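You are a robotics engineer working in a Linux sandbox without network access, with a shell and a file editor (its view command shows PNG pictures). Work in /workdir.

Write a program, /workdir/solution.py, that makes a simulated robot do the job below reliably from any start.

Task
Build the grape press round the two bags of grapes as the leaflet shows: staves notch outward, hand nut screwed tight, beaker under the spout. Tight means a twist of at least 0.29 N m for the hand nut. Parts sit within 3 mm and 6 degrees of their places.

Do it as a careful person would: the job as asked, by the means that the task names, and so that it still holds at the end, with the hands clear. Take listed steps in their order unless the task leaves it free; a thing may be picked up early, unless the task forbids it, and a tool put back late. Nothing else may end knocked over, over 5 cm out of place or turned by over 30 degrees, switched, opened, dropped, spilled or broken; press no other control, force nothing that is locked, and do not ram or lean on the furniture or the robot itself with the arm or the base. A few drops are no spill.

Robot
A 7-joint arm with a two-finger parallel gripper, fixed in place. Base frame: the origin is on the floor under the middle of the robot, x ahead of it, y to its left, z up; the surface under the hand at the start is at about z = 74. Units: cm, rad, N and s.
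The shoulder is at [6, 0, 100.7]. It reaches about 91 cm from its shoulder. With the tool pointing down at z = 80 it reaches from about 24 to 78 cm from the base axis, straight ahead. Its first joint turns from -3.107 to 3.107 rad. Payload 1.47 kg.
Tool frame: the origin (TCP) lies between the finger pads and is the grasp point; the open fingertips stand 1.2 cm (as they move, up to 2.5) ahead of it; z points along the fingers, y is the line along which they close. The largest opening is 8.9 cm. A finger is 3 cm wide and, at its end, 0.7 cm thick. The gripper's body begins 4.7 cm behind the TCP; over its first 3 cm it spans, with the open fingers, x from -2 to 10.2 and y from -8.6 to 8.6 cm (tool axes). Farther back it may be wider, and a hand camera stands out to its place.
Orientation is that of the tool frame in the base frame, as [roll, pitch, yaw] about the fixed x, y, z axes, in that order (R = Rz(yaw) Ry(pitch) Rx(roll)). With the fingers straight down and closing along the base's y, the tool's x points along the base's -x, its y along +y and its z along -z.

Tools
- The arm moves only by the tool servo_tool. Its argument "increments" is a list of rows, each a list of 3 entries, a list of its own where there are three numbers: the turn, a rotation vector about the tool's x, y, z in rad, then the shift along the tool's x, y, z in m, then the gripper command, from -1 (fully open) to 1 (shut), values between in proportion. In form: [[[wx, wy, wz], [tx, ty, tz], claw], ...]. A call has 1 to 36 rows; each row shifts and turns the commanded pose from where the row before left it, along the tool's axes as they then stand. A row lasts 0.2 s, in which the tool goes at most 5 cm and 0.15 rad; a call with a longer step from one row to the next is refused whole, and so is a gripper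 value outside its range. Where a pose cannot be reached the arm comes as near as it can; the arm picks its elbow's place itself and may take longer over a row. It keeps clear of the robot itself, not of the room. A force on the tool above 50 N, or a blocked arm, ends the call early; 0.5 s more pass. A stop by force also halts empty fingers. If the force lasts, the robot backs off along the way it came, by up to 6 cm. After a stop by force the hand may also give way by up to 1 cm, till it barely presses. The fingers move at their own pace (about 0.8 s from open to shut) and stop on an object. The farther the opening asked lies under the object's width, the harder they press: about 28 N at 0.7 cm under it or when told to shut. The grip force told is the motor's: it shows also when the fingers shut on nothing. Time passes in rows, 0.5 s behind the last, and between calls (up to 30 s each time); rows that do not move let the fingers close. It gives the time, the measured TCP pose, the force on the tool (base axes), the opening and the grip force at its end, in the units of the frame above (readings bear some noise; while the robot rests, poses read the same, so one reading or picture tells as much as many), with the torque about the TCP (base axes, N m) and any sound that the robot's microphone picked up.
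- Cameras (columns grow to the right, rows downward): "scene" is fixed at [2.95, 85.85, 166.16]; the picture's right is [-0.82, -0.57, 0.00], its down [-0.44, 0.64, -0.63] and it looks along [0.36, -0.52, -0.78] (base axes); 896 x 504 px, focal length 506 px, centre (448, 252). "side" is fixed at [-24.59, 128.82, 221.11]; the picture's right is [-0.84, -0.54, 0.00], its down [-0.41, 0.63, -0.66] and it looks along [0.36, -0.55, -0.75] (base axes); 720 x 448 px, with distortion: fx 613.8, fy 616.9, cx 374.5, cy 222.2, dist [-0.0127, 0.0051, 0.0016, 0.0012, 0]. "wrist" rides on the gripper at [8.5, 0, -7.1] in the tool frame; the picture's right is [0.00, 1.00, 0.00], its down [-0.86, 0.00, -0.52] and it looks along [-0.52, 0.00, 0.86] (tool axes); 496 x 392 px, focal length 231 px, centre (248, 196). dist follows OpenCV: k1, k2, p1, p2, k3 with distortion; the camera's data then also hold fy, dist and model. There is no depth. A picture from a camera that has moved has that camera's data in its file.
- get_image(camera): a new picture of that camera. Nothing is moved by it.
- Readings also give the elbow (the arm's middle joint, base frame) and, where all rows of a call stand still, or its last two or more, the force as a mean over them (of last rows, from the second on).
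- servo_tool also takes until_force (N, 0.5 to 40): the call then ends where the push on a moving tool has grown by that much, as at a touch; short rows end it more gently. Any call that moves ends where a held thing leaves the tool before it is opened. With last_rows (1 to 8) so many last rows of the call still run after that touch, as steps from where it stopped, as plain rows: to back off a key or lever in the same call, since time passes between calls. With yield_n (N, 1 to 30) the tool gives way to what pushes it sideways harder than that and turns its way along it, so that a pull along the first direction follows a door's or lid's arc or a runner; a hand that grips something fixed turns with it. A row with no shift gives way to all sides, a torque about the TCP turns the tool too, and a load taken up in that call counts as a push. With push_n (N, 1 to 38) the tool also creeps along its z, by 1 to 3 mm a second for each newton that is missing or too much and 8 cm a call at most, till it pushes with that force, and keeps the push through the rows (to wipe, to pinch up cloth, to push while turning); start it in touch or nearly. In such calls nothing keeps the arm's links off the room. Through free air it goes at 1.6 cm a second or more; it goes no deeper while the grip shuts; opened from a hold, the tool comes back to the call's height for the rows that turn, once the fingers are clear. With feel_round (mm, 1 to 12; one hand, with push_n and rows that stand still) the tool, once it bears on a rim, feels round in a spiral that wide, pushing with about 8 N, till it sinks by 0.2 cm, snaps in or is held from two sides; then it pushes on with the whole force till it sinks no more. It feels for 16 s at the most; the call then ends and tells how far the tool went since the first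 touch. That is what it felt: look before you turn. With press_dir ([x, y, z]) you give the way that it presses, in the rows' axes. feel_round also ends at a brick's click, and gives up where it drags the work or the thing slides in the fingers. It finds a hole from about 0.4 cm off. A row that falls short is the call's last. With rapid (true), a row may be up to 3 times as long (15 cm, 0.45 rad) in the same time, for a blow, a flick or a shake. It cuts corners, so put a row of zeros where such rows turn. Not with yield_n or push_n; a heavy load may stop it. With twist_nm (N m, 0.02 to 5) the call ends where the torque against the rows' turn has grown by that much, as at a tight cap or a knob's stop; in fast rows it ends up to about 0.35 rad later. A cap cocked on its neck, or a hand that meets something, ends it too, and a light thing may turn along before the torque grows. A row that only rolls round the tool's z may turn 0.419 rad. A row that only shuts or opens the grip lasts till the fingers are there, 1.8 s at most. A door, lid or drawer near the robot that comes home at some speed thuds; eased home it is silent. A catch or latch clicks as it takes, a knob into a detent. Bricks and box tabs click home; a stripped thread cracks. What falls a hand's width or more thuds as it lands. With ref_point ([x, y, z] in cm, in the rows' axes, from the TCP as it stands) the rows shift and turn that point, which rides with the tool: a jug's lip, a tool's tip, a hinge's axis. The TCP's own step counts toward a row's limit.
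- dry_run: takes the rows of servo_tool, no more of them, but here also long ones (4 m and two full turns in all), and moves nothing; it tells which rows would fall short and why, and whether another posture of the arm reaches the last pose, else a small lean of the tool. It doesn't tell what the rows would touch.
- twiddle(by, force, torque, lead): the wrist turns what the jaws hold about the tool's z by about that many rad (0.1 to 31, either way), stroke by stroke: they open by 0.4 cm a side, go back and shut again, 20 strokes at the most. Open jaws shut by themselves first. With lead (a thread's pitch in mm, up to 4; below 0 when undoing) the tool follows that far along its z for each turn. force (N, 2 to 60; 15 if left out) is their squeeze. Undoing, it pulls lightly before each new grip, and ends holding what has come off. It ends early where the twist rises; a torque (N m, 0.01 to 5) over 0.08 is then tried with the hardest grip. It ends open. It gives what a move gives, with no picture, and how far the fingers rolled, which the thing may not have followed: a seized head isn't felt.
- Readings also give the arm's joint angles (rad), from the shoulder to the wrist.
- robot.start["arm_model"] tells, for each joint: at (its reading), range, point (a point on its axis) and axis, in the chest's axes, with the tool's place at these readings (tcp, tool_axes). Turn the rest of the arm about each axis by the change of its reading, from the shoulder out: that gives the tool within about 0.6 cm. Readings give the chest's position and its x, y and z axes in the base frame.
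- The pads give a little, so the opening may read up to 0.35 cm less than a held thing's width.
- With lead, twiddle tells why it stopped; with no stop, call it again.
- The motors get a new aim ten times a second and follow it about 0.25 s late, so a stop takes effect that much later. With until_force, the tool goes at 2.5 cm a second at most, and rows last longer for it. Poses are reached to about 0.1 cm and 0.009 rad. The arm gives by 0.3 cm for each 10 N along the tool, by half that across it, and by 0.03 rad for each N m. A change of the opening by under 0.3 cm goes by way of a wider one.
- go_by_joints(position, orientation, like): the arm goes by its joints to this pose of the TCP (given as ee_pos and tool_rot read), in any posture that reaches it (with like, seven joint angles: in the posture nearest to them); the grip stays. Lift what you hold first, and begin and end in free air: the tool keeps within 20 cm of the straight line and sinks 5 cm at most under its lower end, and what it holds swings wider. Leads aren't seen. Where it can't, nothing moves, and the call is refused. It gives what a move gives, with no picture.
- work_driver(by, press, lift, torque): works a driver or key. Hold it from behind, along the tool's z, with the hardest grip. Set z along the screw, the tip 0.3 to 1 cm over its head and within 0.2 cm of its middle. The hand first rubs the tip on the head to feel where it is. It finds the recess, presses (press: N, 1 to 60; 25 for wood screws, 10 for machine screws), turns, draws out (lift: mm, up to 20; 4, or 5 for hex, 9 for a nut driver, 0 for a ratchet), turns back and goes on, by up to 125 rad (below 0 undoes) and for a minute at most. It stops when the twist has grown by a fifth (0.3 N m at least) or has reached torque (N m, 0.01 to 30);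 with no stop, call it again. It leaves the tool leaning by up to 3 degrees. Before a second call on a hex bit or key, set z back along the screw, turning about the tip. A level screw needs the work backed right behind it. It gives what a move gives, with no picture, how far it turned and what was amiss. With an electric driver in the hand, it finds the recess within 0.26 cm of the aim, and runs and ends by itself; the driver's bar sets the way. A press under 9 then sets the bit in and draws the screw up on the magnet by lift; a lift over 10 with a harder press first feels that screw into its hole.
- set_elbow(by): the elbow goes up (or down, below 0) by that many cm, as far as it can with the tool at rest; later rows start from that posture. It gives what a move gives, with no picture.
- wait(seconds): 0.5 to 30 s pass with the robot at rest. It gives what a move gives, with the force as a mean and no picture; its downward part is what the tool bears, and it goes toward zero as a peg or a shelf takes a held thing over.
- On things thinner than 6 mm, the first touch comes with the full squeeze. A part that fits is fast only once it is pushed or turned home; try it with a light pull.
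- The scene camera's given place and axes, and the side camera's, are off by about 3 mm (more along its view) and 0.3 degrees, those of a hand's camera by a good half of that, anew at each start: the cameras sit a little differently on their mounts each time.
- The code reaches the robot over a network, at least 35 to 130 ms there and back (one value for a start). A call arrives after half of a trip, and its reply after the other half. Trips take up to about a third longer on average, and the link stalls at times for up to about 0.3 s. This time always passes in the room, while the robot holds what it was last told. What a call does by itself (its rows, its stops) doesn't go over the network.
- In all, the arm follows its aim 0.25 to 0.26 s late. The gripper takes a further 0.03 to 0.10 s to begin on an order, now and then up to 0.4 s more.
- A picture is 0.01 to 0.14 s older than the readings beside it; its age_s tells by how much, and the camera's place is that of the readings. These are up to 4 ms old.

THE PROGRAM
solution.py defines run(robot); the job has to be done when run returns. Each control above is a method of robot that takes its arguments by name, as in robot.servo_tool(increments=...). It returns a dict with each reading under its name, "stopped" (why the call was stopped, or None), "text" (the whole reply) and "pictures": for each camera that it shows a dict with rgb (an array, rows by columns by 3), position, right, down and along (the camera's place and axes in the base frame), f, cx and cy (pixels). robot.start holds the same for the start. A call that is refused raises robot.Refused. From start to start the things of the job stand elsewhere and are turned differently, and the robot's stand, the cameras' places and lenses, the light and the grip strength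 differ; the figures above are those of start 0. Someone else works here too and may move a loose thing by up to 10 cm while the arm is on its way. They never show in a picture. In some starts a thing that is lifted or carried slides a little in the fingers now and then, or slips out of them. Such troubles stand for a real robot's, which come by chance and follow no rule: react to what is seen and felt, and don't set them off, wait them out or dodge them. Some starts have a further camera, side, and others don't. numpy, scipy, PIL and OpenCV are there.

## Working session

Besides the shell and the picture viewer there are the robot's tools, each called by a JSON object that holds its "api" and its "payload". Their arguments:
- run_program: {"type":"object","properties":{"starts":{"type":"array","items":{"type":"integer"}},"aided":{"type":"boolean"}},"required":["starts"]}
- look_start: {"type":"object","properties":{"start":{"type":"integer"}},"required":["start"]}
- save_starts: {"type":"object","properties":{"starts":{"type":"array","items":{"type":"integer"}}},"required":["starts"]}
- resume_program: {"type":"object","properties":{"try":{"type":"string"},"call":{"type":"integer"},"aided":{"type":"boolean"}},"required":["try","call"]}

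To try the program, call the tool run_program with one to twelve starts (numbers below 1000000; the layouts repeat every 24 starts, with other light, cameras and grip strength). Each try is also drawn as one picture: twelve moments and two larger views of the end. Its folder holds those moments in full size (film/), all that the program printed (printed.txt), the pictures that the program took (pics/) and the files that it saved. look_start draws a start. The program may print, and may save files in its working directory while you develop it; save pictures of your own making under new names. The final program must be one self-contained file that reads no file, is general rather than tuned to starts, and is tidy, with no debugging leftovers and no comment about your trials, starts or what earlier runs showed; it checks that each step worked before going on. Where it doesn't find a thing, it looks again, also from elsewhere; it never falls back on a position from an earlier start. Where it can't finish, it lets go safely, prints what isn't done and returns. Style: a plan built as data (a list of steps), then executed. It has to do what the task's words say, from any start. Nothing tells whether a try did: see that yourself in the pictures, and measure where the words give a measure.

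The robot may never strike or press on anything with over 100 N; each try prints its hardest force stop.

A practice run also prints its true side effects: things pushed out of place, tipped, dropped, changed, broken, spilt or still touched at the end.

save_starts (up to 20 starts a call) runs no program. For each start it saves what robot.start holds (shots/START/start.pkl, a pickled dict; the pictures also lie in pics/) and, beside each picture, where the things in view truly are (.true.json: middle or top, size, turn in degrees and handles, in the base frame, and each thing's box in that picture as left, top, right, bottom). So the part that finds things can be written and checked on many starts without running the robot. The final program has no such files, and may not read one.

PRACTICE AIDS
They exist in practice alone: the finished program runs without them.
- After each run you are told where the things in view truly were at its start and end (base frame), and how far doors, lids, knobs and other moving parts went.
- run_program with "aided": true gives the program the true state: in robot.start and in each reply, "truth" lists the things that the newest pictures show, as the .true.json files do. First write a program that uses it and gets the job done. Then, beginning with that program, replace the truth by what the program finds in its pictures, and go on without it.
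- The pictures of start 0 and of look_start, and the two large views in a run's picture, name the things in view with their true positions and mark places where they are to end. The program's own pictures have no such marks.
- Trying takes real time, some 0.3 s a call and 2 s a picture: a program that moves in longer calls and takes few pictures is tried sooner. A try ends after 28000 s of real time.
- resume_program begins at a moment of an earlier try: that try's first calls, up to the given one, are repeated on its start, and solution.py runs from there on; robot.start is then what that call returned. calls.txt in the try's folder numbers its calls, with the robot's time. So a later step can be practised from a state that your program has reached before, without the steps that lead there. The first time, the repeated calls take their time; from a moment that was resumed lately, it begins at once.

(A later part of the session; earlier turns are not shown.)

```bash
cd /workdir/dev; cat src/g_job.py
```

```text
# ---------------------------------------------------------------- the plan

@dataclass(eq=False)
class Step:
    """Bring a part of a kind to a place on the press, along a way of offsets that ends there.

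    With a `twist` it is then screwed down till it takes that torque. With `slack` it is let go that much early.
    """
    title: str
    kind: Kind
    place: np.ndarray
    way: tuple
    twist: float = 0.0
    slack: float = 0.0
    seat: Seat = None
    part: Part = None
    attempts: int = 0


def spun(angle, way):
    return tuple(moved(turn(z=angle), way))


FLOOR = 7.2
PLAN = [
    Step("beaker under the spout", BEAKER, shift(11.35, 0, BOARD), ((2.6, 0, 8), (2.6, 0, 0.75), (0, 0, 0.75))),
    *(Step(f"bag {k + 1}", BAG, turn(z=k * pi) @ shift(0, 2.67, FLOOR),
           spun(k * pi, ((0, 1.5, 6), (0, 1, 2.8), (0, 0, 2.6)))) for k in range(2)),
    *(Step(f"stave {k + 1}", STAVE, turn(z=k * pi / 4) @ shift(0, -5.45, FLOOR),
           ((0, 0, 9.5), (0, 0, 1.5)), slack=1.0) for k in range(8)),
    Step("hoop", HOOP, shift(z=FLOOR + 7.2), ((0, 0, 8), (0, 0, 2.6))),
    *(Step(f"half plate {k + 1}", PLATE, turn(z=k * pi) @ shift(0, 2.65, FLOOR + 5.8),
           spun(k * pi, ((0, 1.5, 6), (0, 0, 4.5), (0, 0, 3.9)))) for k in range(2)),
    *(Step(f"block {k + 1}", BLOCK, turn(z=k * pi) @ shift(1.82, 0, FLOOR + 8.4) @ ENDWISE,
           spun(k * pi, ((1, 0, 4.5), (0, 0, 3), (0, 0, 1.3)))) for k in range(2)),
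    Step("disc", DISC, shift(z=FLOOR + 10.6), ((0, 0, 5.5), (0, 0, 3.7))),
    Step("washer", WASHER, shift(z=FLOOR + 11.8), ((0, 0, 4.3), (0, 0, 2.5))),
    Step("hand nut", NUT, shift(z=FLOOR + 12.3), ((0, 0, 3.8), (0, 0, 2.75)), twist=0.42),
]

# ---------------------------------------------------------------- carrying the plan out

PITCH_MM = 1.75
SLIDES = np.array([shift(z=z) @ turn(y=a) for z, a in product(np.arange(0, 2.7, 0.1), np.arange(-0.81, 0.82, 0.03))])
PAD = np.array(list(product(np.linspace(-1.4, 1.4, 5), [0], (-0.2, -1))))
ASIDE = [(0, 0), (0, 0), (0.08, 0), (-0.08, 0), (0, 0.08), (0, -0.08), (0.18, 0), (-0.18, 0), (0.1, 0.12),
         (-0.1, -0.12), (0.32, 0), (-0.32, 0)]
FIXTURES = {RACK: (-28, -11), TRAY: (32, -3), LEAFLET: (0, 22)}
SURVEY = [(-32, -3, -0.8), (-32, -3, 0.8), (10, 0, 1.6), (38, 0, 2.3), (38, 0, -2.3), (10, 0, -1.6)]


class Worker:
    """Looks, grips and places.

    `load` holds the part in the fingers, with its pose in the tool frame; `trail` the poses that
    lead the hand out of a tight place; `lost` the kinds and last places of the missing parts.
    """

    def __init__(self, robot, plan):
        self.robot, self.arm, self.plan = robot, Arm(robot), plan
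        self.mount = inv(self.arm.pose) @ camera_pose(robot.start["pictures"]["wrist"])
        self.scene, self.load, self.width, self.trail = None, [], 0, []
        self.lost, self.searched, self.swing = [], True, 0

    # ---- looking

    def snap(self):
        picture = self.robot.get_image(camera="wrist")["pictures"]["wrist"]
        return View(picture, self.arm.pose @ self.mount, self.arm.hand())

    def look(self, target, distance, side, slant=0.4):
        """Takes a picture of a point from a free place that has it in sight."""
        for pose in viewpoints(self.arm, self.mount, target, distance, side, slant)[:150]:
            hand = self.arm.hand(pose)
            if self.scene is None:
                poses = [pose] if hand.lowest > TABLE + 24 else None
            elif hand.lowest > CRUISE and self.scene.clearance(hand, self.scene.bodies(), 3) > 2.5:
                poses = route(self.arm, self.scene, pose, self.load)
            else:
                poses = None
            if poses:
                self.follow(poses)
                return self.snap()
        if distance < 40:
            return self.look(target, distance + 10, side, slant / 2)
        raise self.hemmed_in()

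    def sight_press(self):
        """A picture of the press's bowl, sought where the fixed camera sees red and then all around."""
        self.arm.glide(shift(z=max(0, TABLE + 34 - self.arm.pose[2, 3])) @ self.arm.pose)
        picture = self.robot.start["pictures"]["scene"]
        place, area = red_patch(View(picture, camera_pose(picture)))
        around = [np.r_[circle(55, 1, side)[0], TABLE + 12] for side in (0, 0.6, -0.6, 1.2, -1.2)]
        for target in [place, *around] if area else around:
            view = self.look(target, 32, bearing(target - self.arm.shoulder) + 1.6)
            place, area = red_patch(view)
            if area > 60 and norm(place - target) > 10:
                view = self.look(place, 32, bearing(place - self.arm.shoulder) + 1.6)
            if area > 60:
                return view
        raise Trouble("the press is not to be seen")

    def find_press(self):
        """Finds the press, and with it how the hand camera sits."""
        view = self.sight_press()
        place = red_patch(view)[0]
        side = bearing(place - self.arm.shoulder)
        poses = scatter(lattice(place, 3, 0.75), [np.eye(4)], np.arange(48) * pi / 24)
        views = [view] + [self.look(place + [0, 0, 1.5], 27, side + a) for a in (2.6, 0.6, -0.8, -2.4)]
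        poses = [fit(PRESS, pose, views, leeway=STANDING)
                 for pose in search(PRESS, poses, views, 8, stray=(0.3, 0.3, 0, 0, 0, 0.05))]
        pose = max((pose @ turn(z=k * pi / 4) for pose in poses for k in range(8)),
                   key=lambda pose: support(PRESS, pose, views))
        pose = calibrate(PRESS, pose, views)
        if support(PRESS, pose, views) < 0.4:
            raise Trouble("the press does not show clearly")
        self.mount = inv(view.hand.pose) @ view.pose
        self.scene = Scene(pose)
        self.scene.find_fixture(LEAFLET, FIXTURES[LEAFLET], views)
        return views

    def survey(self):
        """Pictures of the whole bench, each time from other sides."""
        press, side = self.scene.press, bearing(self.scene.press[:, 0]) + self.swing
        self.swing += 1.0
        return [self.look(moved(press, [x, y, 1]), 37, side + swing) for x, y, swing in SURVEY]

    def take_stock(self):
        """Finds the press, what stands around it, and all parts."""
        views = self.find_press()
        for reach in (15, 22, 30):
            views += self.survey()
            for shape, side in FIXTURES.items():
                self.scene.find_fixture(shape, side, views, reach)
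            if all(shape in self.scene.fixtures for shape in FIXTURES):
                break
        else:
            self.scene = None
            raise Trouble("the rack, the tray or the leaflet is not to be seen")
        scene = self.scene
        for step in self.plan:
            step.seat = Seat(step.kind, scene.press @ step.place, step.way @ scene.press[:3, :3].T, step.slack)
            scene.seats.append(step.seat)
        scene.find_staves(views)
        self.lost = [(step.kind, None) for step in self.plan]
        for stave in scene.parts:
            self.lost.remove((stave.kind, None))
        self.spot_lost(views)

    def spot_lost(self, views, place=None):
        """Seeks the missing parts in some pictures, all over the bench or around a place."""
        spots = self.scene.spots()
        perches = spots[:0]
        if place is not None:
            off = norm((spots - place)[:, :2], axis=1)
            spots, perches = spots[off < 24], self.scene.perches(spots[off < 15])
        for part in self.scene.find_parts([kind for kind, _ in self.lost], spots, perches, views):
            _, last_place = self.lost.pop([kind for kind, _ in self.lost].index(part.kind))
            part.doubted = last_place is not None
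        self.searched = not self.lost

    def search_around(self, place, count):
        """Seeks the missing parts around a place, in so many pictures from all sides."""
        self.swing += 0.5
        height = 9 if norm((place - self.scene.press[:3, 3])[:2]) < 12 else 4
        views = [self.look(np.r_[place[:2], TABLE + height], 29, self.swing + k * 2 * pi / count, 0.85 - 0.45 * (k % 2))
                 for k in range(count)]
        for part in self.review(views):
            if not self.scene.seat_near(part):
                self.lose(part, part.middle)
        self.spot_lost(views, place)

    def find_lost(self):
        """Seeks the missing parts where they were last seen, then all over the bench, then at the press."""
        for place in [place for _, place in self.lost if place is not None]:
            if self.lost:
                self.search_around(place, 6)
        if self.lost:
            self.spot_lost(self.survey())
        if self.lost:
            self.search_around(self.scene.press[:3, 3], 8)
        self.searched = True

    def lose(self, part, place):
        self.scene.parts.remove(part)
        self.lost.append((part.kind, place))
        self.searched = False

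    def review(self, views):
        """Marks and gives the parts that seem to have moved."""
        stirred = [part for part in self.scene.parts if self.scene.stirred(part, views)]
        for part in stirred:
            part.doubted = True
        return stirred

    def inspect(self, part):
        """Looks at a part from two sides and notes where it is now."""
        scene = self.scene
        sides = bearing(part.middle - self.arm.shoulder) + np.arange(12) * pi / 6
        level_axis = part.pose[:3, np.abs(part.pose[2, :3]).argmin()]
        awkward = 2 * np.cos(2 * (sides - sides[0])) + 4 * (part.kind is STAVE) * np.cos(4 * (sides - bearing(level_axis)))
        for slant in (0.62, 1.0):
            eyes = part.middle + 21 * np.c_[circle(np.sin(slant), 12, sides[0]), np.full(12, np.cos(slant))]
            merit = np.array([len(scene.in_sight(part, eye)) for eye in eyes]) - awkward
            if np.sort(merit)[-3] > 12 or part.lowest > TABLE + FLOOR - 1:
                break
        pairs = merit + merit[:, None] - 30 * np.maximum(np.cos(sides - sides[:, None]), -0.3)
        views = [self.look(part.middle, 21, sides[k], slant) for k in divmod(pairs.argmax(), 12)]
        if scene.examine(part, views) < min(0.32 + 0.1 * part.misses, 0.52):
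            scene.phantoms.append(part)
            self.lose(part, part.middle)
            raise Trouble(f"the {part.kind.name} is not where it was")
        self.review(views)
        part.doubted = False
        return views

    # ---- moving

    def expect(self, stopped):
        """Raises trouble if the load is gone or a move was stopped."""
        if self.load and self.arm.opening < max(self.width - 1, 0.3 * self.width):
            place = (self.arm.before + self.arm.pose)[:3, 3] / 2
            self.lose(self.let_go(), place)
            raise Trouble("the part slipped out of the fingers")
        if stopped:
            raise Trouble(stopped.split(";")[0])

    def hemmed_in(self):
        """The trouble of finding no way. The hand is to rise a little before the next try."""
        self.trail = [shift(z=np.clip(TABLE + 24 - self.arm.hand().lowest, 0, 3)) @ self.arm.aim]
        return Trouble("there is no free way")

    def follow(self, poses):
        for pose in poses:
            self.expect(self.arm.jump(pose))

    def travel(self, pose):
        poses = route(self.arm, self.scene, pose, self.load)
        if not poses:
            raise self.hemmed_in()
        self.follow(poses)

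    def creep(self, pose, force=6):
        self.expect(self.arm.glide(pose, 0.5, until_force=force))

    def enter(self, pose):
        """Creeps into a tight place and keeps the way back in mind."""
        self.trail.append(self.arm.aim)
        self.creep(pose)

    def withdraw(self):
        while self.trail:
            self.creep(self.trail[-1], 14)
            self.trail.pop()

    def recover(self):
        """Gets the hand clear and empty. A part that catches on the way out is left where it is."""
        try:
            self.withdraw()
        except Trouble:
            if self.load:
                self.let_go()
            elif self.trail:
                self.trail.pop()
            raise
        if self.load:
            part = self.load[0]
            self.see_held(part)
            aside = elsewhere(self.arm, self.scene, part, None, self.width)
            if not aside:
                raise Trouble(f"there is no place to put the {part.kind.name} down")
            self.put(part, aside[0].seat, wary=False)

    # ---- handling

    def pick(self, part, start, grip, views):
        """Takes a last look at a part, grips it and lifts it."""
        arm, scene = self.arm, self.scene
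        tool, pose, opening = start.hold(grip)
        in_part, self.width = inv(pose) @ tool, start.widths[grip]
        scene.shunned.append(tool)
        arm.grip(opening)
        self.travel(tool @ shift(z=-4.5))
        view, others = self.snap(), scene.bodies(part)
        pose, _ = scene.settle(part.kind, pose, views + [view], others, (2, 1.5))
        part.misses += 1
        if len(scene.in_sight(part, view.eye)) > 12 and scene.trust(part.kind, pose, [view], others) < 0.17:
            raise Trouble(f"the {part.kind.name} has moved")
        part.doubted = True
        self.enter(pose @ in_part)
        arm.grip(0)
        if not max(self.width - 0.5, 0.1) < arm.opening < self.width + 0.35:
            arm.grip(opening)
            raise Trouble(f"the fingers missed the {part.kind.name}")
        if part.kind is NUT and norm((part.middle - scene.press[:3, 3])[:2]) < 0.5:
            self.loosen(opening)
        scene.parts.remove(part)
        off = unscrew(shift(z=-1.5) @ inv(arm.pose) @ arm.aim @ shift(z=1.5))
        part.pose = shift(z=1.5) @ screw(off * [1, 0, 1, 0, 1, 0]) @ shift(z=-1.5) @ inv(in_part)
        self.load, part.gripped, part.tight, part.misses = [part], part.pose, False, 0
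        self.trail = [shift(*offset) @ arm.aim for offset in start.seat.way]
        self.withdraw()
        scene.shunned.pop()
        self.follow(inland(arm, scene, self.load))
        for above in raised(arm, arm.aim, self.load, CRUISE):
            self.travel(above)
        self.see_held(part)

    def see_held(self, part):
        """Notes how a part sits in the fingers, where it may have slid or turned. Gives how sure that is."""
        view, others, tool = self.snap(), self.scene.bodies(), self.arm.pose
        pads = tool @ shift(z=1.5) @ turn(y=np.arctan2(-tool[2, 0], -tool[2, 2]))
        known = [tool @ part.pose, tool @ part.gripped]
        poses = np.vstack([pads @ SLIDES @ inv(pads) @ pose for pose in known])
        touched = moved(tool @ shift(z=fingertip(self.arm.opening)), PAD)
        poses = poses[[part.shape.distance(moved(inv(pose), touched)).min() < 0.1 for pose in poses]]
        scores, shifts = likeness(part.shape, poses, [view], 3), norm((poses - known[0]) * [5, 5, 5, 1], axis=(1, 2))
        poses = [*known, *leaders(part.shape, poses, scores, 7, 0.5), *leaders(part.shape, poses, scores * (shifts < 1.5), 3, 0.3)]
        poses = [fit(part.shape, pose, [view], (5, 3, 2, 1.5), others, (0.07, 0.02, 0.1, 0.01, 0.03, 0.01), pads)
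                 for pose in poses]
        scores = np.array([support(part.shape, pose, [view], others) for pose in poses])
        scores[2:] *= [gap(Body(part.shape, pose), others) > -0.3 for pose in poses[2:]]
        changes = np.array([min(np.dot(apart(pose, old), [1, 5]) for old in known) for pose in poses])
        best = np.argmin(np.where(scores >= 0.72 * scores.max(), changes - 3 * scores, np.inf))
        part.pose = inv(tool) @ poses[best]
        return scores[best]

    def carry(self, part, seat, wary):
        """Brings a held part to the start of a seat's way. Gives the twin of the seat that its grip allows."""
        for _ in range(4):
            holds = Holds(self.arm, self.scene, part, seat, False, self.width)
            if shared_grip(holds, holds) is None:
                break
            tool, pose, _ = holds.hold(0)
            self.travel(shift(*seat.way[0]) @ tool)
            sure = self.see_held(part) > 0.3
            if np.dot(apart(tool @ part.pose, pose), [1, 5]) < 0.3 if sure else not wary:
                return pose
        raise Trouble(f"the {part.kind.name} sits askew in the fingers")

    def lower(self, part, goal, seat):
        """Lowers a held part the last bit into a seat. While it catches at the rim, it tries a little aside."""
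        arm, height = self.arm, seat.way[-1, 2]
        across = unit(arm.pose[:3, 1] * [1, 1, 0])
        for x, y in ASIDE:
            self.see_held(part)
            tool = shift(*(x * np.cross(across, [0, 0, 1]) + y * across)) @ goal @ inv(part.pose)
            if apart(tool, arm.aim)[1] > 0.2:
                break
            self.creep(shift(z=height - 0.1) @ tool, 10)
            self.trail.append(arm.aim)
            arm.glide(shift(z=-0.15 if seat.slack else -0.8) @ tool, 0.15, until_force=12 if seat.slack else 8)
            self.expect(None)
            if moved(arm.pose @ part.pose - goal, part.shape.middle)[2] < max(0.3, height - 1.5, seat.slack / 2):
                return
            self.creep(self.trail.pop(), 15)
        raise Trouble(f"the {part.kind.name} does not go in")

    def tighten(self, twist):
        """Screws the nut between the fingers down. Tells if it took the twist."""
        for _ in range(5):
            stopped = self.arm.call("twiddle", by=20, lead=PITCH_MM, torque=twist)
            self.arm.aim = self.arm.pose
            if stopped:
                return "torque asked" in stopped
        return False

    def loosen(self, opening):
        """Screws the nut between the fingers off the spindle."""
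        for _ in range(4):
            self.arm.call("twiddle", by=-20, lead=-PITCH_MM, force=40, torque=0.8)
            self.arm.aim = self.arm.pose
            if self.arm.opening < self.width + 0.2:
                return
        self.arm.grip(opening)
        raise Trouble("the hand nut does not come off")

    def put(self, part, seat, twist=0.0, wary=True):
        """Sets a held part down in a seat, lets go and comes out again: backward, if a finger is under it."""
        goal = self.carry(part, seat, wary)
        self.scene.shunned.append(goal @ inv(part.pose))
        for offset in seat.way[1:]:
            self.enter(shift(*offset) @ goal @ inv(part.pose))
        self.lower(part, goal, seat)
        self.scene.shunned.pop()
        part.tight = twist > 0 and self.tighten(twist)
        self.let_go()
        self.trail = [shift(*offset) @ self.arm.aim for offset in seat.way_out]
        if abs(self.arm.aim[2, 1]) > 0.3:
            self.trail = [self.arm.aim @ shift(z=-4.5)]
        self.withdraw()

    def drag(self, part):
        """Sets the shut fingertips on a part that cannot be gripped, and slides it into the open."""
        arm = self.arm
        tool, way = dragging(arm, self.scene, part)
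        arm.grip(0)
        self.travel(shift(z=0.6) @ tool @ shift(z=-4.5))
        self.enter(shift(z=0.6) @ tool)
        self.lose(part, part.middle + way[-1] / 2)
        arm.glide(shift(z=-0.5) @ tool, 0.15, until_force=4)
        for step in np.diff(way, axis=0):
            if arm.glide(shift(*step) @ arm.aim, 0.3, push_n=7, press_dir=(-tool[2, :3]).tolist(), until_force=15):
                break
        self.trail = [shift(z=0.8) @ arm.pose @ shift(z=-back) for back in (4.5, 0)]
        self.withdraw()

    def let_go(self):
        part = self.load.pop()
        part.pose, part.doubted = self.arm.pose @ part.pose, True
        self.scene.parts.append(part)
        self.arm.grip(max(self.width, self.arm.opening) + 0.3)
        return part

    # ---- steps

    def in_place(self, step):
        """Whether a step's part was last seen at its place."""
        if not self.scene or step.part not in self.scene.parts or (step.twist and not step.part.tight):
            return False
        pose = step.kind.nearest_twin(step.part.pose, step.seat.pose)
        return norm(step.part.middle - step.seat.middle) < 0.27 and apart(pose, step.seat.pose)[1] < 0.09

    def done(self, step):
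        return self.in_place(step) and not step.part.doubted

    def loose_parts(self):
        placed = [step.part for step in self.plan if self.in_place(step)]
        return [part for part in self.scene.parts if part not in placed]

    def holds(self, part, ignored=()):
        """The grips on a part where it is. From a seat it leaves by that seat's way."""
        seat = self.scene.seat_near(part)
        way = seat.way if seat else escape(self.scene, part, self.scene.bodies(part, *self.loose_parts()))
        return Holds(self.arm, self.scene, part, Seat(part.kind, part.pose, way), ignored=ignored)

    def clear_away(self, parts):
        """Moves the first of some parts that can be gripped to a free place, or else drags one."""
        if not parts:
            raise Trouble("the hand has no room")
        for part in parts:
            views = self.inspect(part)
            start = self.holds(part)
            aside = shared_grip(start, start) is not None and elsewhere(self.arm, self.scene, part, start)
            if aside:
                self.pick(part, start, aside[1], views)
                return self.put(part, aside[0].seat, wary=False)
        return self.drag(parts[0])

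    def neighbours(self, body, part, reach):
        """The other loose parts within reach of a body, the nearest first."""
        gaps = {other: gap(body, [other], reach) for other in self.loose_parts() if other is not part}
        return sorted((other for other in gaps if gaps[other] < reach), key=gaps.get)

    def bring(self, step, views):
        """Brings a step's part to its place or nearer to that: onto a stopover, or by making room for it."""
        arm, scene, part = self.arm, self.scene, step.part
        end = Holds(arm, scene, part, step.seat, False)
        earlier = [other.part for other in self.plan[:self.plan.index(step) + 1]]
        in_way = [other for other in scene.parts if other not in earlier and any(
            gap(step.seat.shifted(offset), [other]) < 0.15 for offset in waypoints(step.seat.way))]
        if in_way:
            return self.clear_away(sorted(in_way, key=lambda other: -other.lowest))
        if shared_grip(end, end) is None:
            return self.clear_away(self.neighbours(step.seat, part, 8))
        start = self.holds(part)
        if shared_grip(start, start) is None:
            near = self.neighbours(part, part, 8)
            start = self.holds(part, near)
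            return self.drag(part) if shared_grip(start, start) is None else self.clear_away(near)
        there, grip = end, shared_grip(start, end)
        if grip is None:
            there, grip = (stopover(arm, scene, part, start, end)
                           or elsewhere(arm, scene, part, start, righting=True) or (None, None))
        if grip is None:
            near = self.neighbours(part, part, 15)
            return self.clear_away(near) if near and step.attempts % 2 else self.drag(part)
        self.pick(part, start, grip, views)
        self.put(part, there.seat, step.twist if there is end else 0.0)

    def choose(self, step):
        """The part for a step: the nearest loose one of its kind."""
        loose = [part for part in self.loose_parts() if part.kind is step.kind]
        if not loose:
            self.searched, step.attempts = False, step.attempts + 5
            raise Trouble(f"no {step.kind.name} is to be seen")
        return min(loose, key=lambda part: norm(part.middle - step.seat.middle))

    def attempt(self, step):
        """Looks at a step's part and, unless it is in place, works on it."""
        if self.scene is None:
            self.take_stock()
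        self.recover()
        if self.lost and not self.searched:
            self.find_lost()
        for part in self.loose_parts():
            if part.doubted and part is not step.part:
                self.inspect(part)
        if step.part not in self.scene.parts:
            step.part = self.choose(step)
        views = self.inspect(step.part)
        if not self.in_place(step):
            self.bring(step, views)

    def build(self):
        """Works at the first step that is not done, till none is left or one keeps failing."""
        while step := next((step for step in self.plan if not self.done(step)), None):
            step.attempts += 1
            if step.attempts > 22:
                return
            try:
                self.attempt(step)
            except Trouble as trouble:
                print(f"{step.title}: {trouble}")

    def leave(self):
        """Lets go of whatever is still held and lifts the hand clear."""
        for _ in range(4):
            try:
                self.recover()
                break
            except Trouble as trouble:
                print(f"leaving: {trouble}")
        if self.load:
            self.arm.glide(shift(z=TABLE - self.arm.aim[2, 3]) @ self.arm.aim, 0.5, until_force=4)
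            self.let_go()
        self.arm.glide(shift(z=max(0, TABLE + 30 - self.arm.aim[2, 3])) @ self.arm.aim, until_force=15)


def run(robot):
    worker = Worker(robot, [copy(step) for step in PLAN])
    worker.build()
    worker.leave()
    undone = [step.title for step in worker.plan if not worker.done(step)]
    print("Not done: " + ", ".join(undone) if undone else "The press is built and the hand nut is tight.")
```

```bash
cd /workdir/dev; cat lib.py debug.py mk.sh sm.sh; cat src/e_arm.py
```

```text
from u import *
import time,sys
for _f in sorted(glob.glob('/workdir/dev/src/*.py')): exec(compile(open(_f).read(),_f,'exec'))
def draw(v,bodies,c=None,half=80,sc=4,col=(0,255,0),others=()):
    if half:
        c=v.project(moved(bodies[0][1],bodies[0][0].middle) if c is None else c); x0,y0=np.round(c-half).astype(int); size=(int(2*half*sc),)*2
    else: x0=y0=0; size=tuple(np.int32(v.size*sc))
    M=np.float32([[sc,0,-x0*sc],[0,sc,-y0*sc]]); im=cv2.warpAffine(v.rgb[:,:,::-1],M,size,flags=cv2.INTER_CUBIC)
    for s,T in bodies:
        for p in v.project(moved(T,s.points[v.visible(s,T,others)])): cv2.circle(im,tuple(np.int32((p-[x0,y0])*sc*16)),16 if sc>2 else 8,col,-1,cv2.LINE_AA,4)
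    return im
def survey(s):
    d=pickle.load(open(glob.glob(f'/workdir/runs/00[89]_start{s}/survey.pkl')[0],'rb'))
    d['V']=[View(p,T@d['mount'],Body(hand_shape(round(o,1)),T)) for p,T,o in d['log']]
    d['S']=View(d['scene'],camera_pose(d['scene']))
    return d
KINDS={k.name:k for k in (BEAKER,BAG,STAVE,HOOP,PLATE,BLOCK,DISC,WASHER,NUT)}
KINDS['plate']=PLATE
NAME={'juice beaker':'beaker','bag of grapes':'bag','half round plate':'half plate','press block':'block','basket stave':'stave','basket hoop':'hoop'}
def truepose(t):
    k=KINDS[NAME[t['name']]];return k,shift(*t['centre'])@turn(z=np.radians(t['yaw']))@shift(*-k.shape.middle)
def label(im,s): cv2.putText(im,str(s),(2,14),0,.45,(255,255,0)); return im
def rundir(r): return sorted(glob.glob(f'/workdir/runs/*_start{r}' if isinstance(r,int) else f'/workdir/runs/{r}*'))[-1]
def runlog(r):
    d=pickle.load(open(rundir(r)+'/log.pkl','rb'))
    d['fixb']=[Body(PRESS,d['press'])]+[Body(s,p) for s,p in zip(FIXTURES,d['fix'])]
    return d
def vw(d,i):
    e=d['log'][i];return View(dict(rgb=cv2.imdecode(e['png'],1),f=e['f'],cx=e['c'][0],cy=e['c'][1]),e['tool']@d['mount'],Body(hand_shape(round(e['opening'],1)),e['tool']))
def show(r,idx,half=0,sc=1,n=3,out='a',plain=False):
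    d=runlog(r);ims=[]
    for i in idx:
        e=d['log'][i];B=[(KINDS[k].shape,p) for k,p in e['fits'][-1:]];c=moved(B[0][1],B[0][0].middle) if B else moved(e['tool'],[0,0,3])
        ims.append(label(draw(vw(d,i),[] if plain else B,c=c,half=half,sc=sc),i))
    cv2.imwrite(f'/workdir/v/{out}.png',grid(ims,n))
from scipy.spatial import cKDTree
def mfit(make,par,sets,free=None,reaches=(3,2,2,1.5,1.5,1,1)):
    """sets: list of [pose,views,others,leeway]; shared params"""
    par=dict(par);free=free or list(par);m=len(free)
    for reach in reaches:
        s=make(**par);dP=[];f=lambda s:np.c_[s.points,np.abs(unit(s.spans))*2]
        for k in free:
            s2=make(**{**par,k:par[k]+0.003});d=s2.points[cKDTree(f(s2)).query(f(s))[1]]-s.points;t=unit(s.spans);d-=t*(d*t).sum(1)[:,None];d[norm(d,axis=1)>.03]=0;dP.append(d/.003)
        HH=np.eye(m)*30;gg=np.zeros(m);keep=[];E=[0,0]
        for S in sets:
            T,views,others,lee=S;H=np.diag(np.r_[1/np.square(lee),np.zeros(m)]);g=np.zeros(6+m)
            for v in views:
                c=v.visible(s,T,others)
                if not len(c):continue
                pts,found,nr,q,sh=match_edges(v,s,T,c,reach);Wp=moved(T,pts);e,sl=v.misfit(Wp,found,nr)
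                J=np.c_[slopes_in(T,Wp,sl),np.array([((d[c]@T[:3,:3].T)*sl).sum(1) for d in dP]).T]
                w=q*sh/(1+(e/(.5*reach))**2);H+=J.T@(J*w[:,None]);g+=J.T@(w*e);E[0]+=(w*e*e).sum();E[1]+=w.sum()
            K=H[6:,:6]@inv(H[:6,:6]);HH+=H[6:,6:]-K@H[:6,6:];gg+=g[6:]-K@g[:6];keep.append((H,g))
        d=-np.linalg.solve(HH,gg)
        for S,(H,g) in zip(sets,keep): S[0]=S[0]@screw(-np.linalg.solve(H[:6,:6],g[:6]+H[:6,6:]@d))
        for k,x in zip(free,d):par[k]+=x
    s=make(**par);print({k:round(float(v),3) for k,v in par.items()},'rms %.2f'%np.sqrt(E[0]/E[1]),'sup %.2f'%np.mean([support(s,S[0],S[1],S[2]) for S in sets]))
    return par
def scene_at(d,i):
    sc=Scene(d['press'])
    for s,p in zip(FIXTURES,d['fix']): sc.fixtures[s]=Body(s,p)
    sc.parts=[Part(KINDS[k],p) for k,p in d['log'][i]['parts']]
    return sc
def seats(w):
    sc=w.scene;keep=list(sc.parts);sc.find_staves([]);sc.parts=keep
    for s in w.plan: s.seat=Seat(s.kind,sc.press@s.place,np.array(s.way)@sc.press[:3,:3].T,s.slack);sc.seats.append(s.seat)
def inspections(r):
    d=runlog(r);L=d['log']
    for i in range(12,len(L)):
        if L[i]['fits'] and L[i-1]['fits'] and not L[i]['load'] and L[i]['fits'][-1][1] is L[i-1]['fits'][-1][1]:
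            k,P=L[i]['fits'][-1];sc=scene_at(d,i);tp=min([p for p in sc.parts if p.kind is KINDS[k]],key=lambda p:norm(p.middle-moved(P,p.shape.middle)))
            yield d,i,sc,tp,P


# ======== development harness
import pickle, time, traceback
np.set_printoptions(precision=2, suppress=True, linewidth=200)
LOG=[]; W=[None]; NC=[0]
def fmt(T):
    w=W[0]
    if w and w.scene: T=inv(w.scene.press)@T
    return "[%.2f %.2f %.2f] u%.0f,%.0f%s y%.1f"%(*T[:3,3],*T[:2,2]*1000,'' if T[2,2]>0 else 'v',np.degrees(bearing(T[:,0])))
def wrapm(cls,name,after=None,before=None):
    if not hasattr(cls,name): return
    f=getattr(cls,name)
    def g(self,*a,**k):
        b=before(self,*a,**k) if before else None
        r=f(self,*a,**k)
        if after: after(self,r,b,*a,**k)
        return r
    setattr(cls,name,g)
def _snap(self,v,b):
    NC[0]+=1
    LOG.append(dict(lost=[(k.name,p) for k,p in self.lost],png=cv2.imencode('.png',v.rgb)[1],f=v.focal,c=v.centre+.5,cam=v.pose,tool=self.arm.pose,opening=self.arm.opening,fits=[],
        parts=[(p.kind.name,p.pose) for p in self.scene.parts] if self.scene else [],load=[(p.kind.name,p.pose) for p in self.load]))
    print(f"  #{NC[0]} PIC {len(LOG)-1}")
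wrapm(Worker,'snap',_snap)
wrapm(Worker,'__init__',lambda self,r,b,*a:W.__setitem__(0,self))
def _call(self,r,b,tool,**k):
    NC[0]+=1; rp=self.reply; k=dict(k); n=len(k.pop('increments',[])); [k.pop(x,0) for x in ('position','like','orientation')]
    ld=W[0].load if W[0] else []
    extra={x:rp[x] for x in rp if not x.startswith('stopped') and x not in ('time_s','ee_pos','tool_rot','ft_force','wrist_torque','opening','finger_force','joint angles','elbow','chest position','chest axes','stopped','text','pictures','truth','mean force',"joints allow a turn about the tool's z of")}
    print(f"  #{NC[0]} {tool[:5]}{n or ''} {' '.join(f'{a[0]}{b}' for a,b in k.items())} t{rp['time_s']:.0f} {'L' if ld else 'T'}{fmt(self.pose@ld[0].pose if ld else self.pose)} F{self.force} o{self.opening} {'STOP '+r.replace('the force on the tool changed by as much as was asked','touch').split('; the commanded')[0] if r else ''} {extra or ''}")
wrapm(Arm,'call',_call)
def _held(self,r,b,part,*a,**k):
    LOG[-1]['fits'].append((part.kind.name,self.arm.pose@part.pose))
    print(f"    held: change {unscrew(shift(z=-1.5)@part.pose@inv(b)@shift(z=1.5)).round(3).tolist()} {r} {fmt(self.arm.pose@part.pose)}")
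wrapm(Worker,'see_held',_held,lambda self,part,*a,**k:part.pose)
def _exam(self,r,b,part,views):
    for e in LOG[-len(views):]: e['fits'].append((part.kind.name,part.pose))
    print(f"    examine {part.kind.name}: {fmt(part.pose)} trust {r:.2f} lead {part.lead:.0f} moved {np.array(apart(b,part.pose))} each {np.array([self.trust(part.kind,part.pose,[v],self.bodies(part)) for v in views])}")
wrapm(Scene,'examine',_exam,lambda self,part,views:part.pose)
wrapm(Scene,'stirred',lambda self,r,b,part,views:r and print('    STIRRED',part.kind.name,fmt(part.pose)))
wrapm(Scene,'find_parts',lambda self,r,b,*a,**k:[print('    found',p.kind.name,fmt(p.pose),round(self.trust(p.kind,p.pose,a[3],self.bodies(p)),2)) for p in r])
wrapm(Scene,'find_staves',lambda self,r,b,*a,**k:print('    found staves',len(self.parts)))
wrapm(Worker,'pick',None,lambda self,part,start,g,v:print('    grip',part.kind.name,'w',start.widths[g],fmt(start.hold(g)[0]),'tip',moved(part.kind.grips[0][g],[0,0,fingertip(start.widths[g]-.3)]),'cost %.2f'%start.grip_cost[g],'way',start.seat.way.round(1).tolist()))
wrapm(Worker,'drag',None,lambda self,part:print('TEST drag',part.kind.name,fmt(part.pose)))
wrapm(Worker,'put',None,lambda self,part,end,*a,**k:print('    put',part.kind.name,fmt(end.pose)))
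def _do(self,step,*a,**k):
    print(f"== {step.title} /{step.attempts} (call {NC[0]}, cpu {time.process_time():.0f})")
    if self.scene and not self.load:
        STATES[NC[0]]=dict(mount=self.mount,press=self.scene.press,fix=[self.scene.fixtures[s].pose for s in FIXTURES],title=step.title,
        parts=[(p.kind.name,p.pose,[s.title for s in self.plan if s.part is p]) for p in self.scene.parts],flags=[(p.doubted,p.tight) for p in self.scene.parts],claw=self.arm.claw,aim=self.arm.aim,
        lost=[(k.name,p) for k,p in self.lost],searched=self.searched,trail=list(self.trail),shunned=list(self.scene.shunned),swing=self.swing)
STATES={}
wrapm(Worker,'attempt',None,_do)
_T=Trouble.__init__
def _tinit(self,*a): print('  !! Trouble',*a); _T(self,*a)
Trouble.__init__=_tinit
_run=run
RESUME=None
def resume(robot):
    import base64
    call,start,st=pickle.loads(base64.b64decode(RESUME)); NC[0]=call
    for k,v in start.items(): robot.start.setdefault(k,v)
    robot.start.setdefault('pictures',{})
    robot.start['pictures'].setdefault('wrist',dict(position=[0,0,0],right=[1,0,0],down=[0,1,0],along=[0,0,1]))
    KN={s.kind.name:s.kind for s in PLAN}; KN['plate']=PLATE
    def stock(self,*a):
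        self.mount=st['mount']; self.scene=Scene(st['press']); self.arm.claw=st['claw']; self.arm.aim=st['aim']
        for s,p in zip(FIXTURES,st['fix']): self.scene.fixtures[s]=Body(s,p)
        self.scene.find_staves([])
        for s in self.plan: s.seat=Seat(s.kind,st['press']@s.place,np.array(s.way)@st['press'][:3,:3].T,s.slack);self.scene.seats.append(s.seat)
        for i,(k,p,titles) in enumerate(st['parts']):
            part=Part(KN[k],p); self.scene.parts.append(part)
            if 'flags' in st: part.doubted,part.tight=st['flags'][i]
            for s in self.plan:
                if s.title in titles: s.part=part
        if 'lost' in st:
            self.lost=[(KN[k],p) for k,p in st['lost']]; self.searched=st['searched']; self.trail=st['trail']; self.scene.shunned=st['shunned']; self.swing=st['swing']
    wrapm(Worker,'__init__',stock)
def run(robot):
    if RESUME: resume(robot)
    try: _run(robot)
    except Exception: print(traceback.format_exc())
    w=W[0]
    pickle.dump(dict(start={k:v for k,v in robot.start.items() if k in ('arm_model','chest position','chest axes')},log=LOG,mount=w.mount,states=STATES,press=w.scene and w.scene.press,fix=w.scene and [w.scene.fixtures[s].pose for s in FIXTURES if s in w.scene.fixtures]),open('log.pkl','wb'))
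    print(f'cpu {time.process_time():.0f}'+' '*3000)
cd /workdir/dev; cat src/*.py $@ > ../solution.py; python -c "compile(open('../solution.py').read(),'s','exec')"
# summary of runs: sh dev/sm.sh 018
for d in /workdir/runs/$1*; do echo "### $(basename $d)"; awk '/^== /{t=$0; sub(/^== /,"",t); sub(/, cpu.*/,")",t)} /robot refused/{next} /!! Trouble|STIRRED|Traceback|Error|Not done|is built|^cpu|TEST/{s=$0; sub(/^ +/,"",s); sub(/ +$/,"",s); sub(/!! Trouble /,"",s); if (s==l) n++; else {if(n) print "     x" n+1; n=0; print "  " t ": " substr(s,1,150)}; l=s} /^    found/{if (t!~/^beaker.* \/1 /) print $0}' $d/printed.txt; done


# ---------------------------------------------------------------- the arm

class Trouble(Exception):
    """A step did not work out."""


class Arm:
    """The robot's readings, its kinematics and its plain moves.

    `aim` is the commanded pose. After a stop it is `adrift`: known only roughly.
    """

    def __init__(self, robot):
        self.robot = robot
        model = robot.start["arm_model"]
        chest = shift(*robot.start["chest position"])
        chest[:3, :3] = np.transpose(robot.start["chest axes"])
        self.rest, self.limits = np.array(model["at"]), np.array(model["range"])
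        self.pivots = moved(chest, model["point"])
        self.axes = unit(np.array(model["axis"]) @ chest[:3, :3].T)
        self.rest_pose = shift(*moved(chest, model["tcp"]))
        self.rest_pose[:3, :3] = Rotation.from_matrix(
            chest[:3, :3] @ np.transpose(model["tool_axes"])).as_matrix()
        self.shoulder = self.pivots[1]
        self.note(robot.start)
        self.aim = self.before = self.pose
        self.adrift = False
        self.widest = max(self.opening, 8.8)
        self.claw = -1.0

    def note(self, reply):
        self.pose = shift(*reply["ee_pos"])
        self.pose[:3, :3] = Rotation.from_euler("xyz", reply["tool_rot"]).as_matrix()
        self.joints = np.array(reply["joint angles"])
        self.opening, self.force = reply["opening"], np.array(reply["ft_force"])
        self.reply = reply
        return reply

    def hand(self, pose=None, opening=None):
        opening = self.opening if opening is None else opening
        return Body(hand_shape(round(opening, 1)), self.pose if pose is None else pose)

    def forward(self, joints):
        """The tool poses for rows of joint angles, with each joint's pivot and axis."""
        chain, pivots, axes = np.tile(np.eye(4), (len(joints), 1, 1)), [], []
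        for pivot, axis, angles in zip(self.pivots, self.axes, (joints - self.rest).T):
            pivots.append(chain[:, :3, :3] @ pivot + chain[:, :3, 3])
            axes.append(chain[:, :3, :3] @ axis)
            link = np.tile(np.eye(4), (len(joints), 1, 1))
            link[:, :3, :3] = Rotation.from_rotvec(np.outer(angles, axis)).as_matrix()
            link[:, :3, 3] = pivot - link[:, :3, :3] @ pivot
            chain = chain @ link
        return chain @ self.rest_pose, np.stack(pivots, axis=1), np.stack(axes, axis=1)

    def solve(self, poses):
        """The joint angles of tool poses with the elbow up, and which poses are in easy reach."""
        poses = np.reshape(poses, (-1, 4, 4))
        joints = np.tile([0, 0.2, 0, 1.9, 0, 1.0, 0], (len(poses), 1))
        joints[:, 0] = bearing((poses[:, :3, 3] - 25 * poses[:, :3, 2] - self.shoulder).T)
        joints[:, 6] = wrap(joints[:, 0] - bearing(poses[:, :3, 1].T) - pi / 2)
        busy = np.arange(len(poses))
        for _ in range(16):
            reached, pivots, axes = self.forward(joints[busy])
            twist = Rotation.from_matrix(poses[busy, :3, :3] @ reached[:, :3, :3].swapaxes(1, 2))
            error = np.c_[(poses[busy, :3, 3] - reached[:, :3, 3]) / 30, twist.as_rotvec()]
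            rows = np.dstack([np.cross(axes, reached[:, None, :3, 3] - pivots) / 30, axes])
            rows[:, 2] = 0
            step = np.linalg.solve(rows @ rows.swapaxes(1, 2) + 1e-3 * np.eye(7), rows @ error[..., None])[..., 0]
            joints[busy] += step / np.maximum(1, np.abs(step).max(axis=1, keepdims=True) / 0.5)
            busy = busy[np.abs(error).max(axis=1) > 1e-3]
            if not len(busy):
                break
        joints = wrap(joints - [0, 0, 0, 1.5, 0, 0, 0]) + [0, 0, 0, 1.5, 0, 0, 0]
        spare = np.array([0.1, 0.1, 0.1, 0.02, 0.1, 0.1, 0.06])
        easy = ((joints > self.limits[:, 0] + spare) & (joints < self.limits[:, 1] - spare)).all(axis=1)
        easy &= (joints[:, 3] > 0.62) & (joints[:, 5] > 0.15) & (np.abs(joints[:, 4]) < 1.9)
        easy[busy] = False
        return joints, easy

    def stretch(self, poses):
        """About how far the wrist is from the shoulder, and how far the last joint is turned."""
        flange = poses[..., :3, 3] - 24.7 * poses[..., :3, 2] - self.shoulder
        x, y, z = np.moveaxis(np.einsum("...i,...ij->...j", flange, poses[..., :3, :3]), -1, 0)
        return np.hypot(np.hypot(x, y) - 7.6, z), np.abs(np.arctan2(y, x))

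    def links(self, joints):
        """Balls along the forearm and the wrist."""
        elbow, wrist, flange = self.forward(joints[None])[1][0, [3, 4, 6]]
        return [Body(BALL, shift(*point)) for point in (*np.linspace(elbow, wrist, 6), (wrist + flange) / 2)]

    def call(self, tool, **arguments):
        """Runs one of the robot's controls. Gives why it was stopped, if it was."""
        self.before = self.pose
        try:
            return self.note(getattr(self.robot, tool)(**arguments))["stopped"]
        except self.robot.Refused as refusal:
            raise Trouble(f"the robot refused: {refusal}") from refusal

    def jump(self, pose):
        """Goes to a pose by the joints or, if the robot finds no such way, along it in straight pieces."""
        joints = self.solve(pose)[0][0]
        try:
            stopped = self.call("go_by_joints", position=pose[:3, 3].tolist(), like=joints.tolist(),
                                orientation=Rotation.from_matrix(pose[:3, :3]).as_euler("xyz").tolist())
        except Trouble:
            path = np.linspace(self.joints, joints, int(np.abs(joints - self.joints).max() / 0.3) + 2)[1:]
            return next(filter(None, map(self.glide, [*self.forward(path)[0][:-1], pose])), None)
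        self.aim, self.adrift = self.pose if stopped else pose, bool(stopped)
        return stopped

    def glide(self, pose, step=2.0, **options):
        """Goes straight to a pose in steps of that many cm."""
        six = unscrew(inv(self.aim) @ pose)
        count = min(36, int(max(norm(six[:3]) / step, norm(six[3:]) / min(0.12, 0.1 * step))) + 1)
        rows = [[(six[3:] / count).tolist(),
                 (six[:3] @ turn(*six[3:] * i / count)[:3, :3] / count / 100).tolist(), self.claw]
                for i in range(count)]
        stopped = self.call("servo_tool", increments=rows, **options)
        if stopped:
            gone, scale = unscrew(inv(self.aim) @ self.pose), np.repeat([1, 100], 3)
            pose = self.aim @ screw(six * np.clip(gone * scale @ six / (six * scale @ six + 1e-9), 0, 1))
            self.adrift = True
        elif self.adrift:
            pose = shift(*0.4 * (self.pose - pose)[:3, 3]) @ pose
        self.aim = pose if apart(self.pose, pose)[0] < 0.6 else self.pose
        return stopped

    def grip(self, opening):
        self.claw = float(np.clip(1 - 2 * opening / self.widest, -1, 1))
        return self.call("servo_tool", increments=[[[0, 0, 0], [0, 0, 0], self.claw]] * 3)
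```

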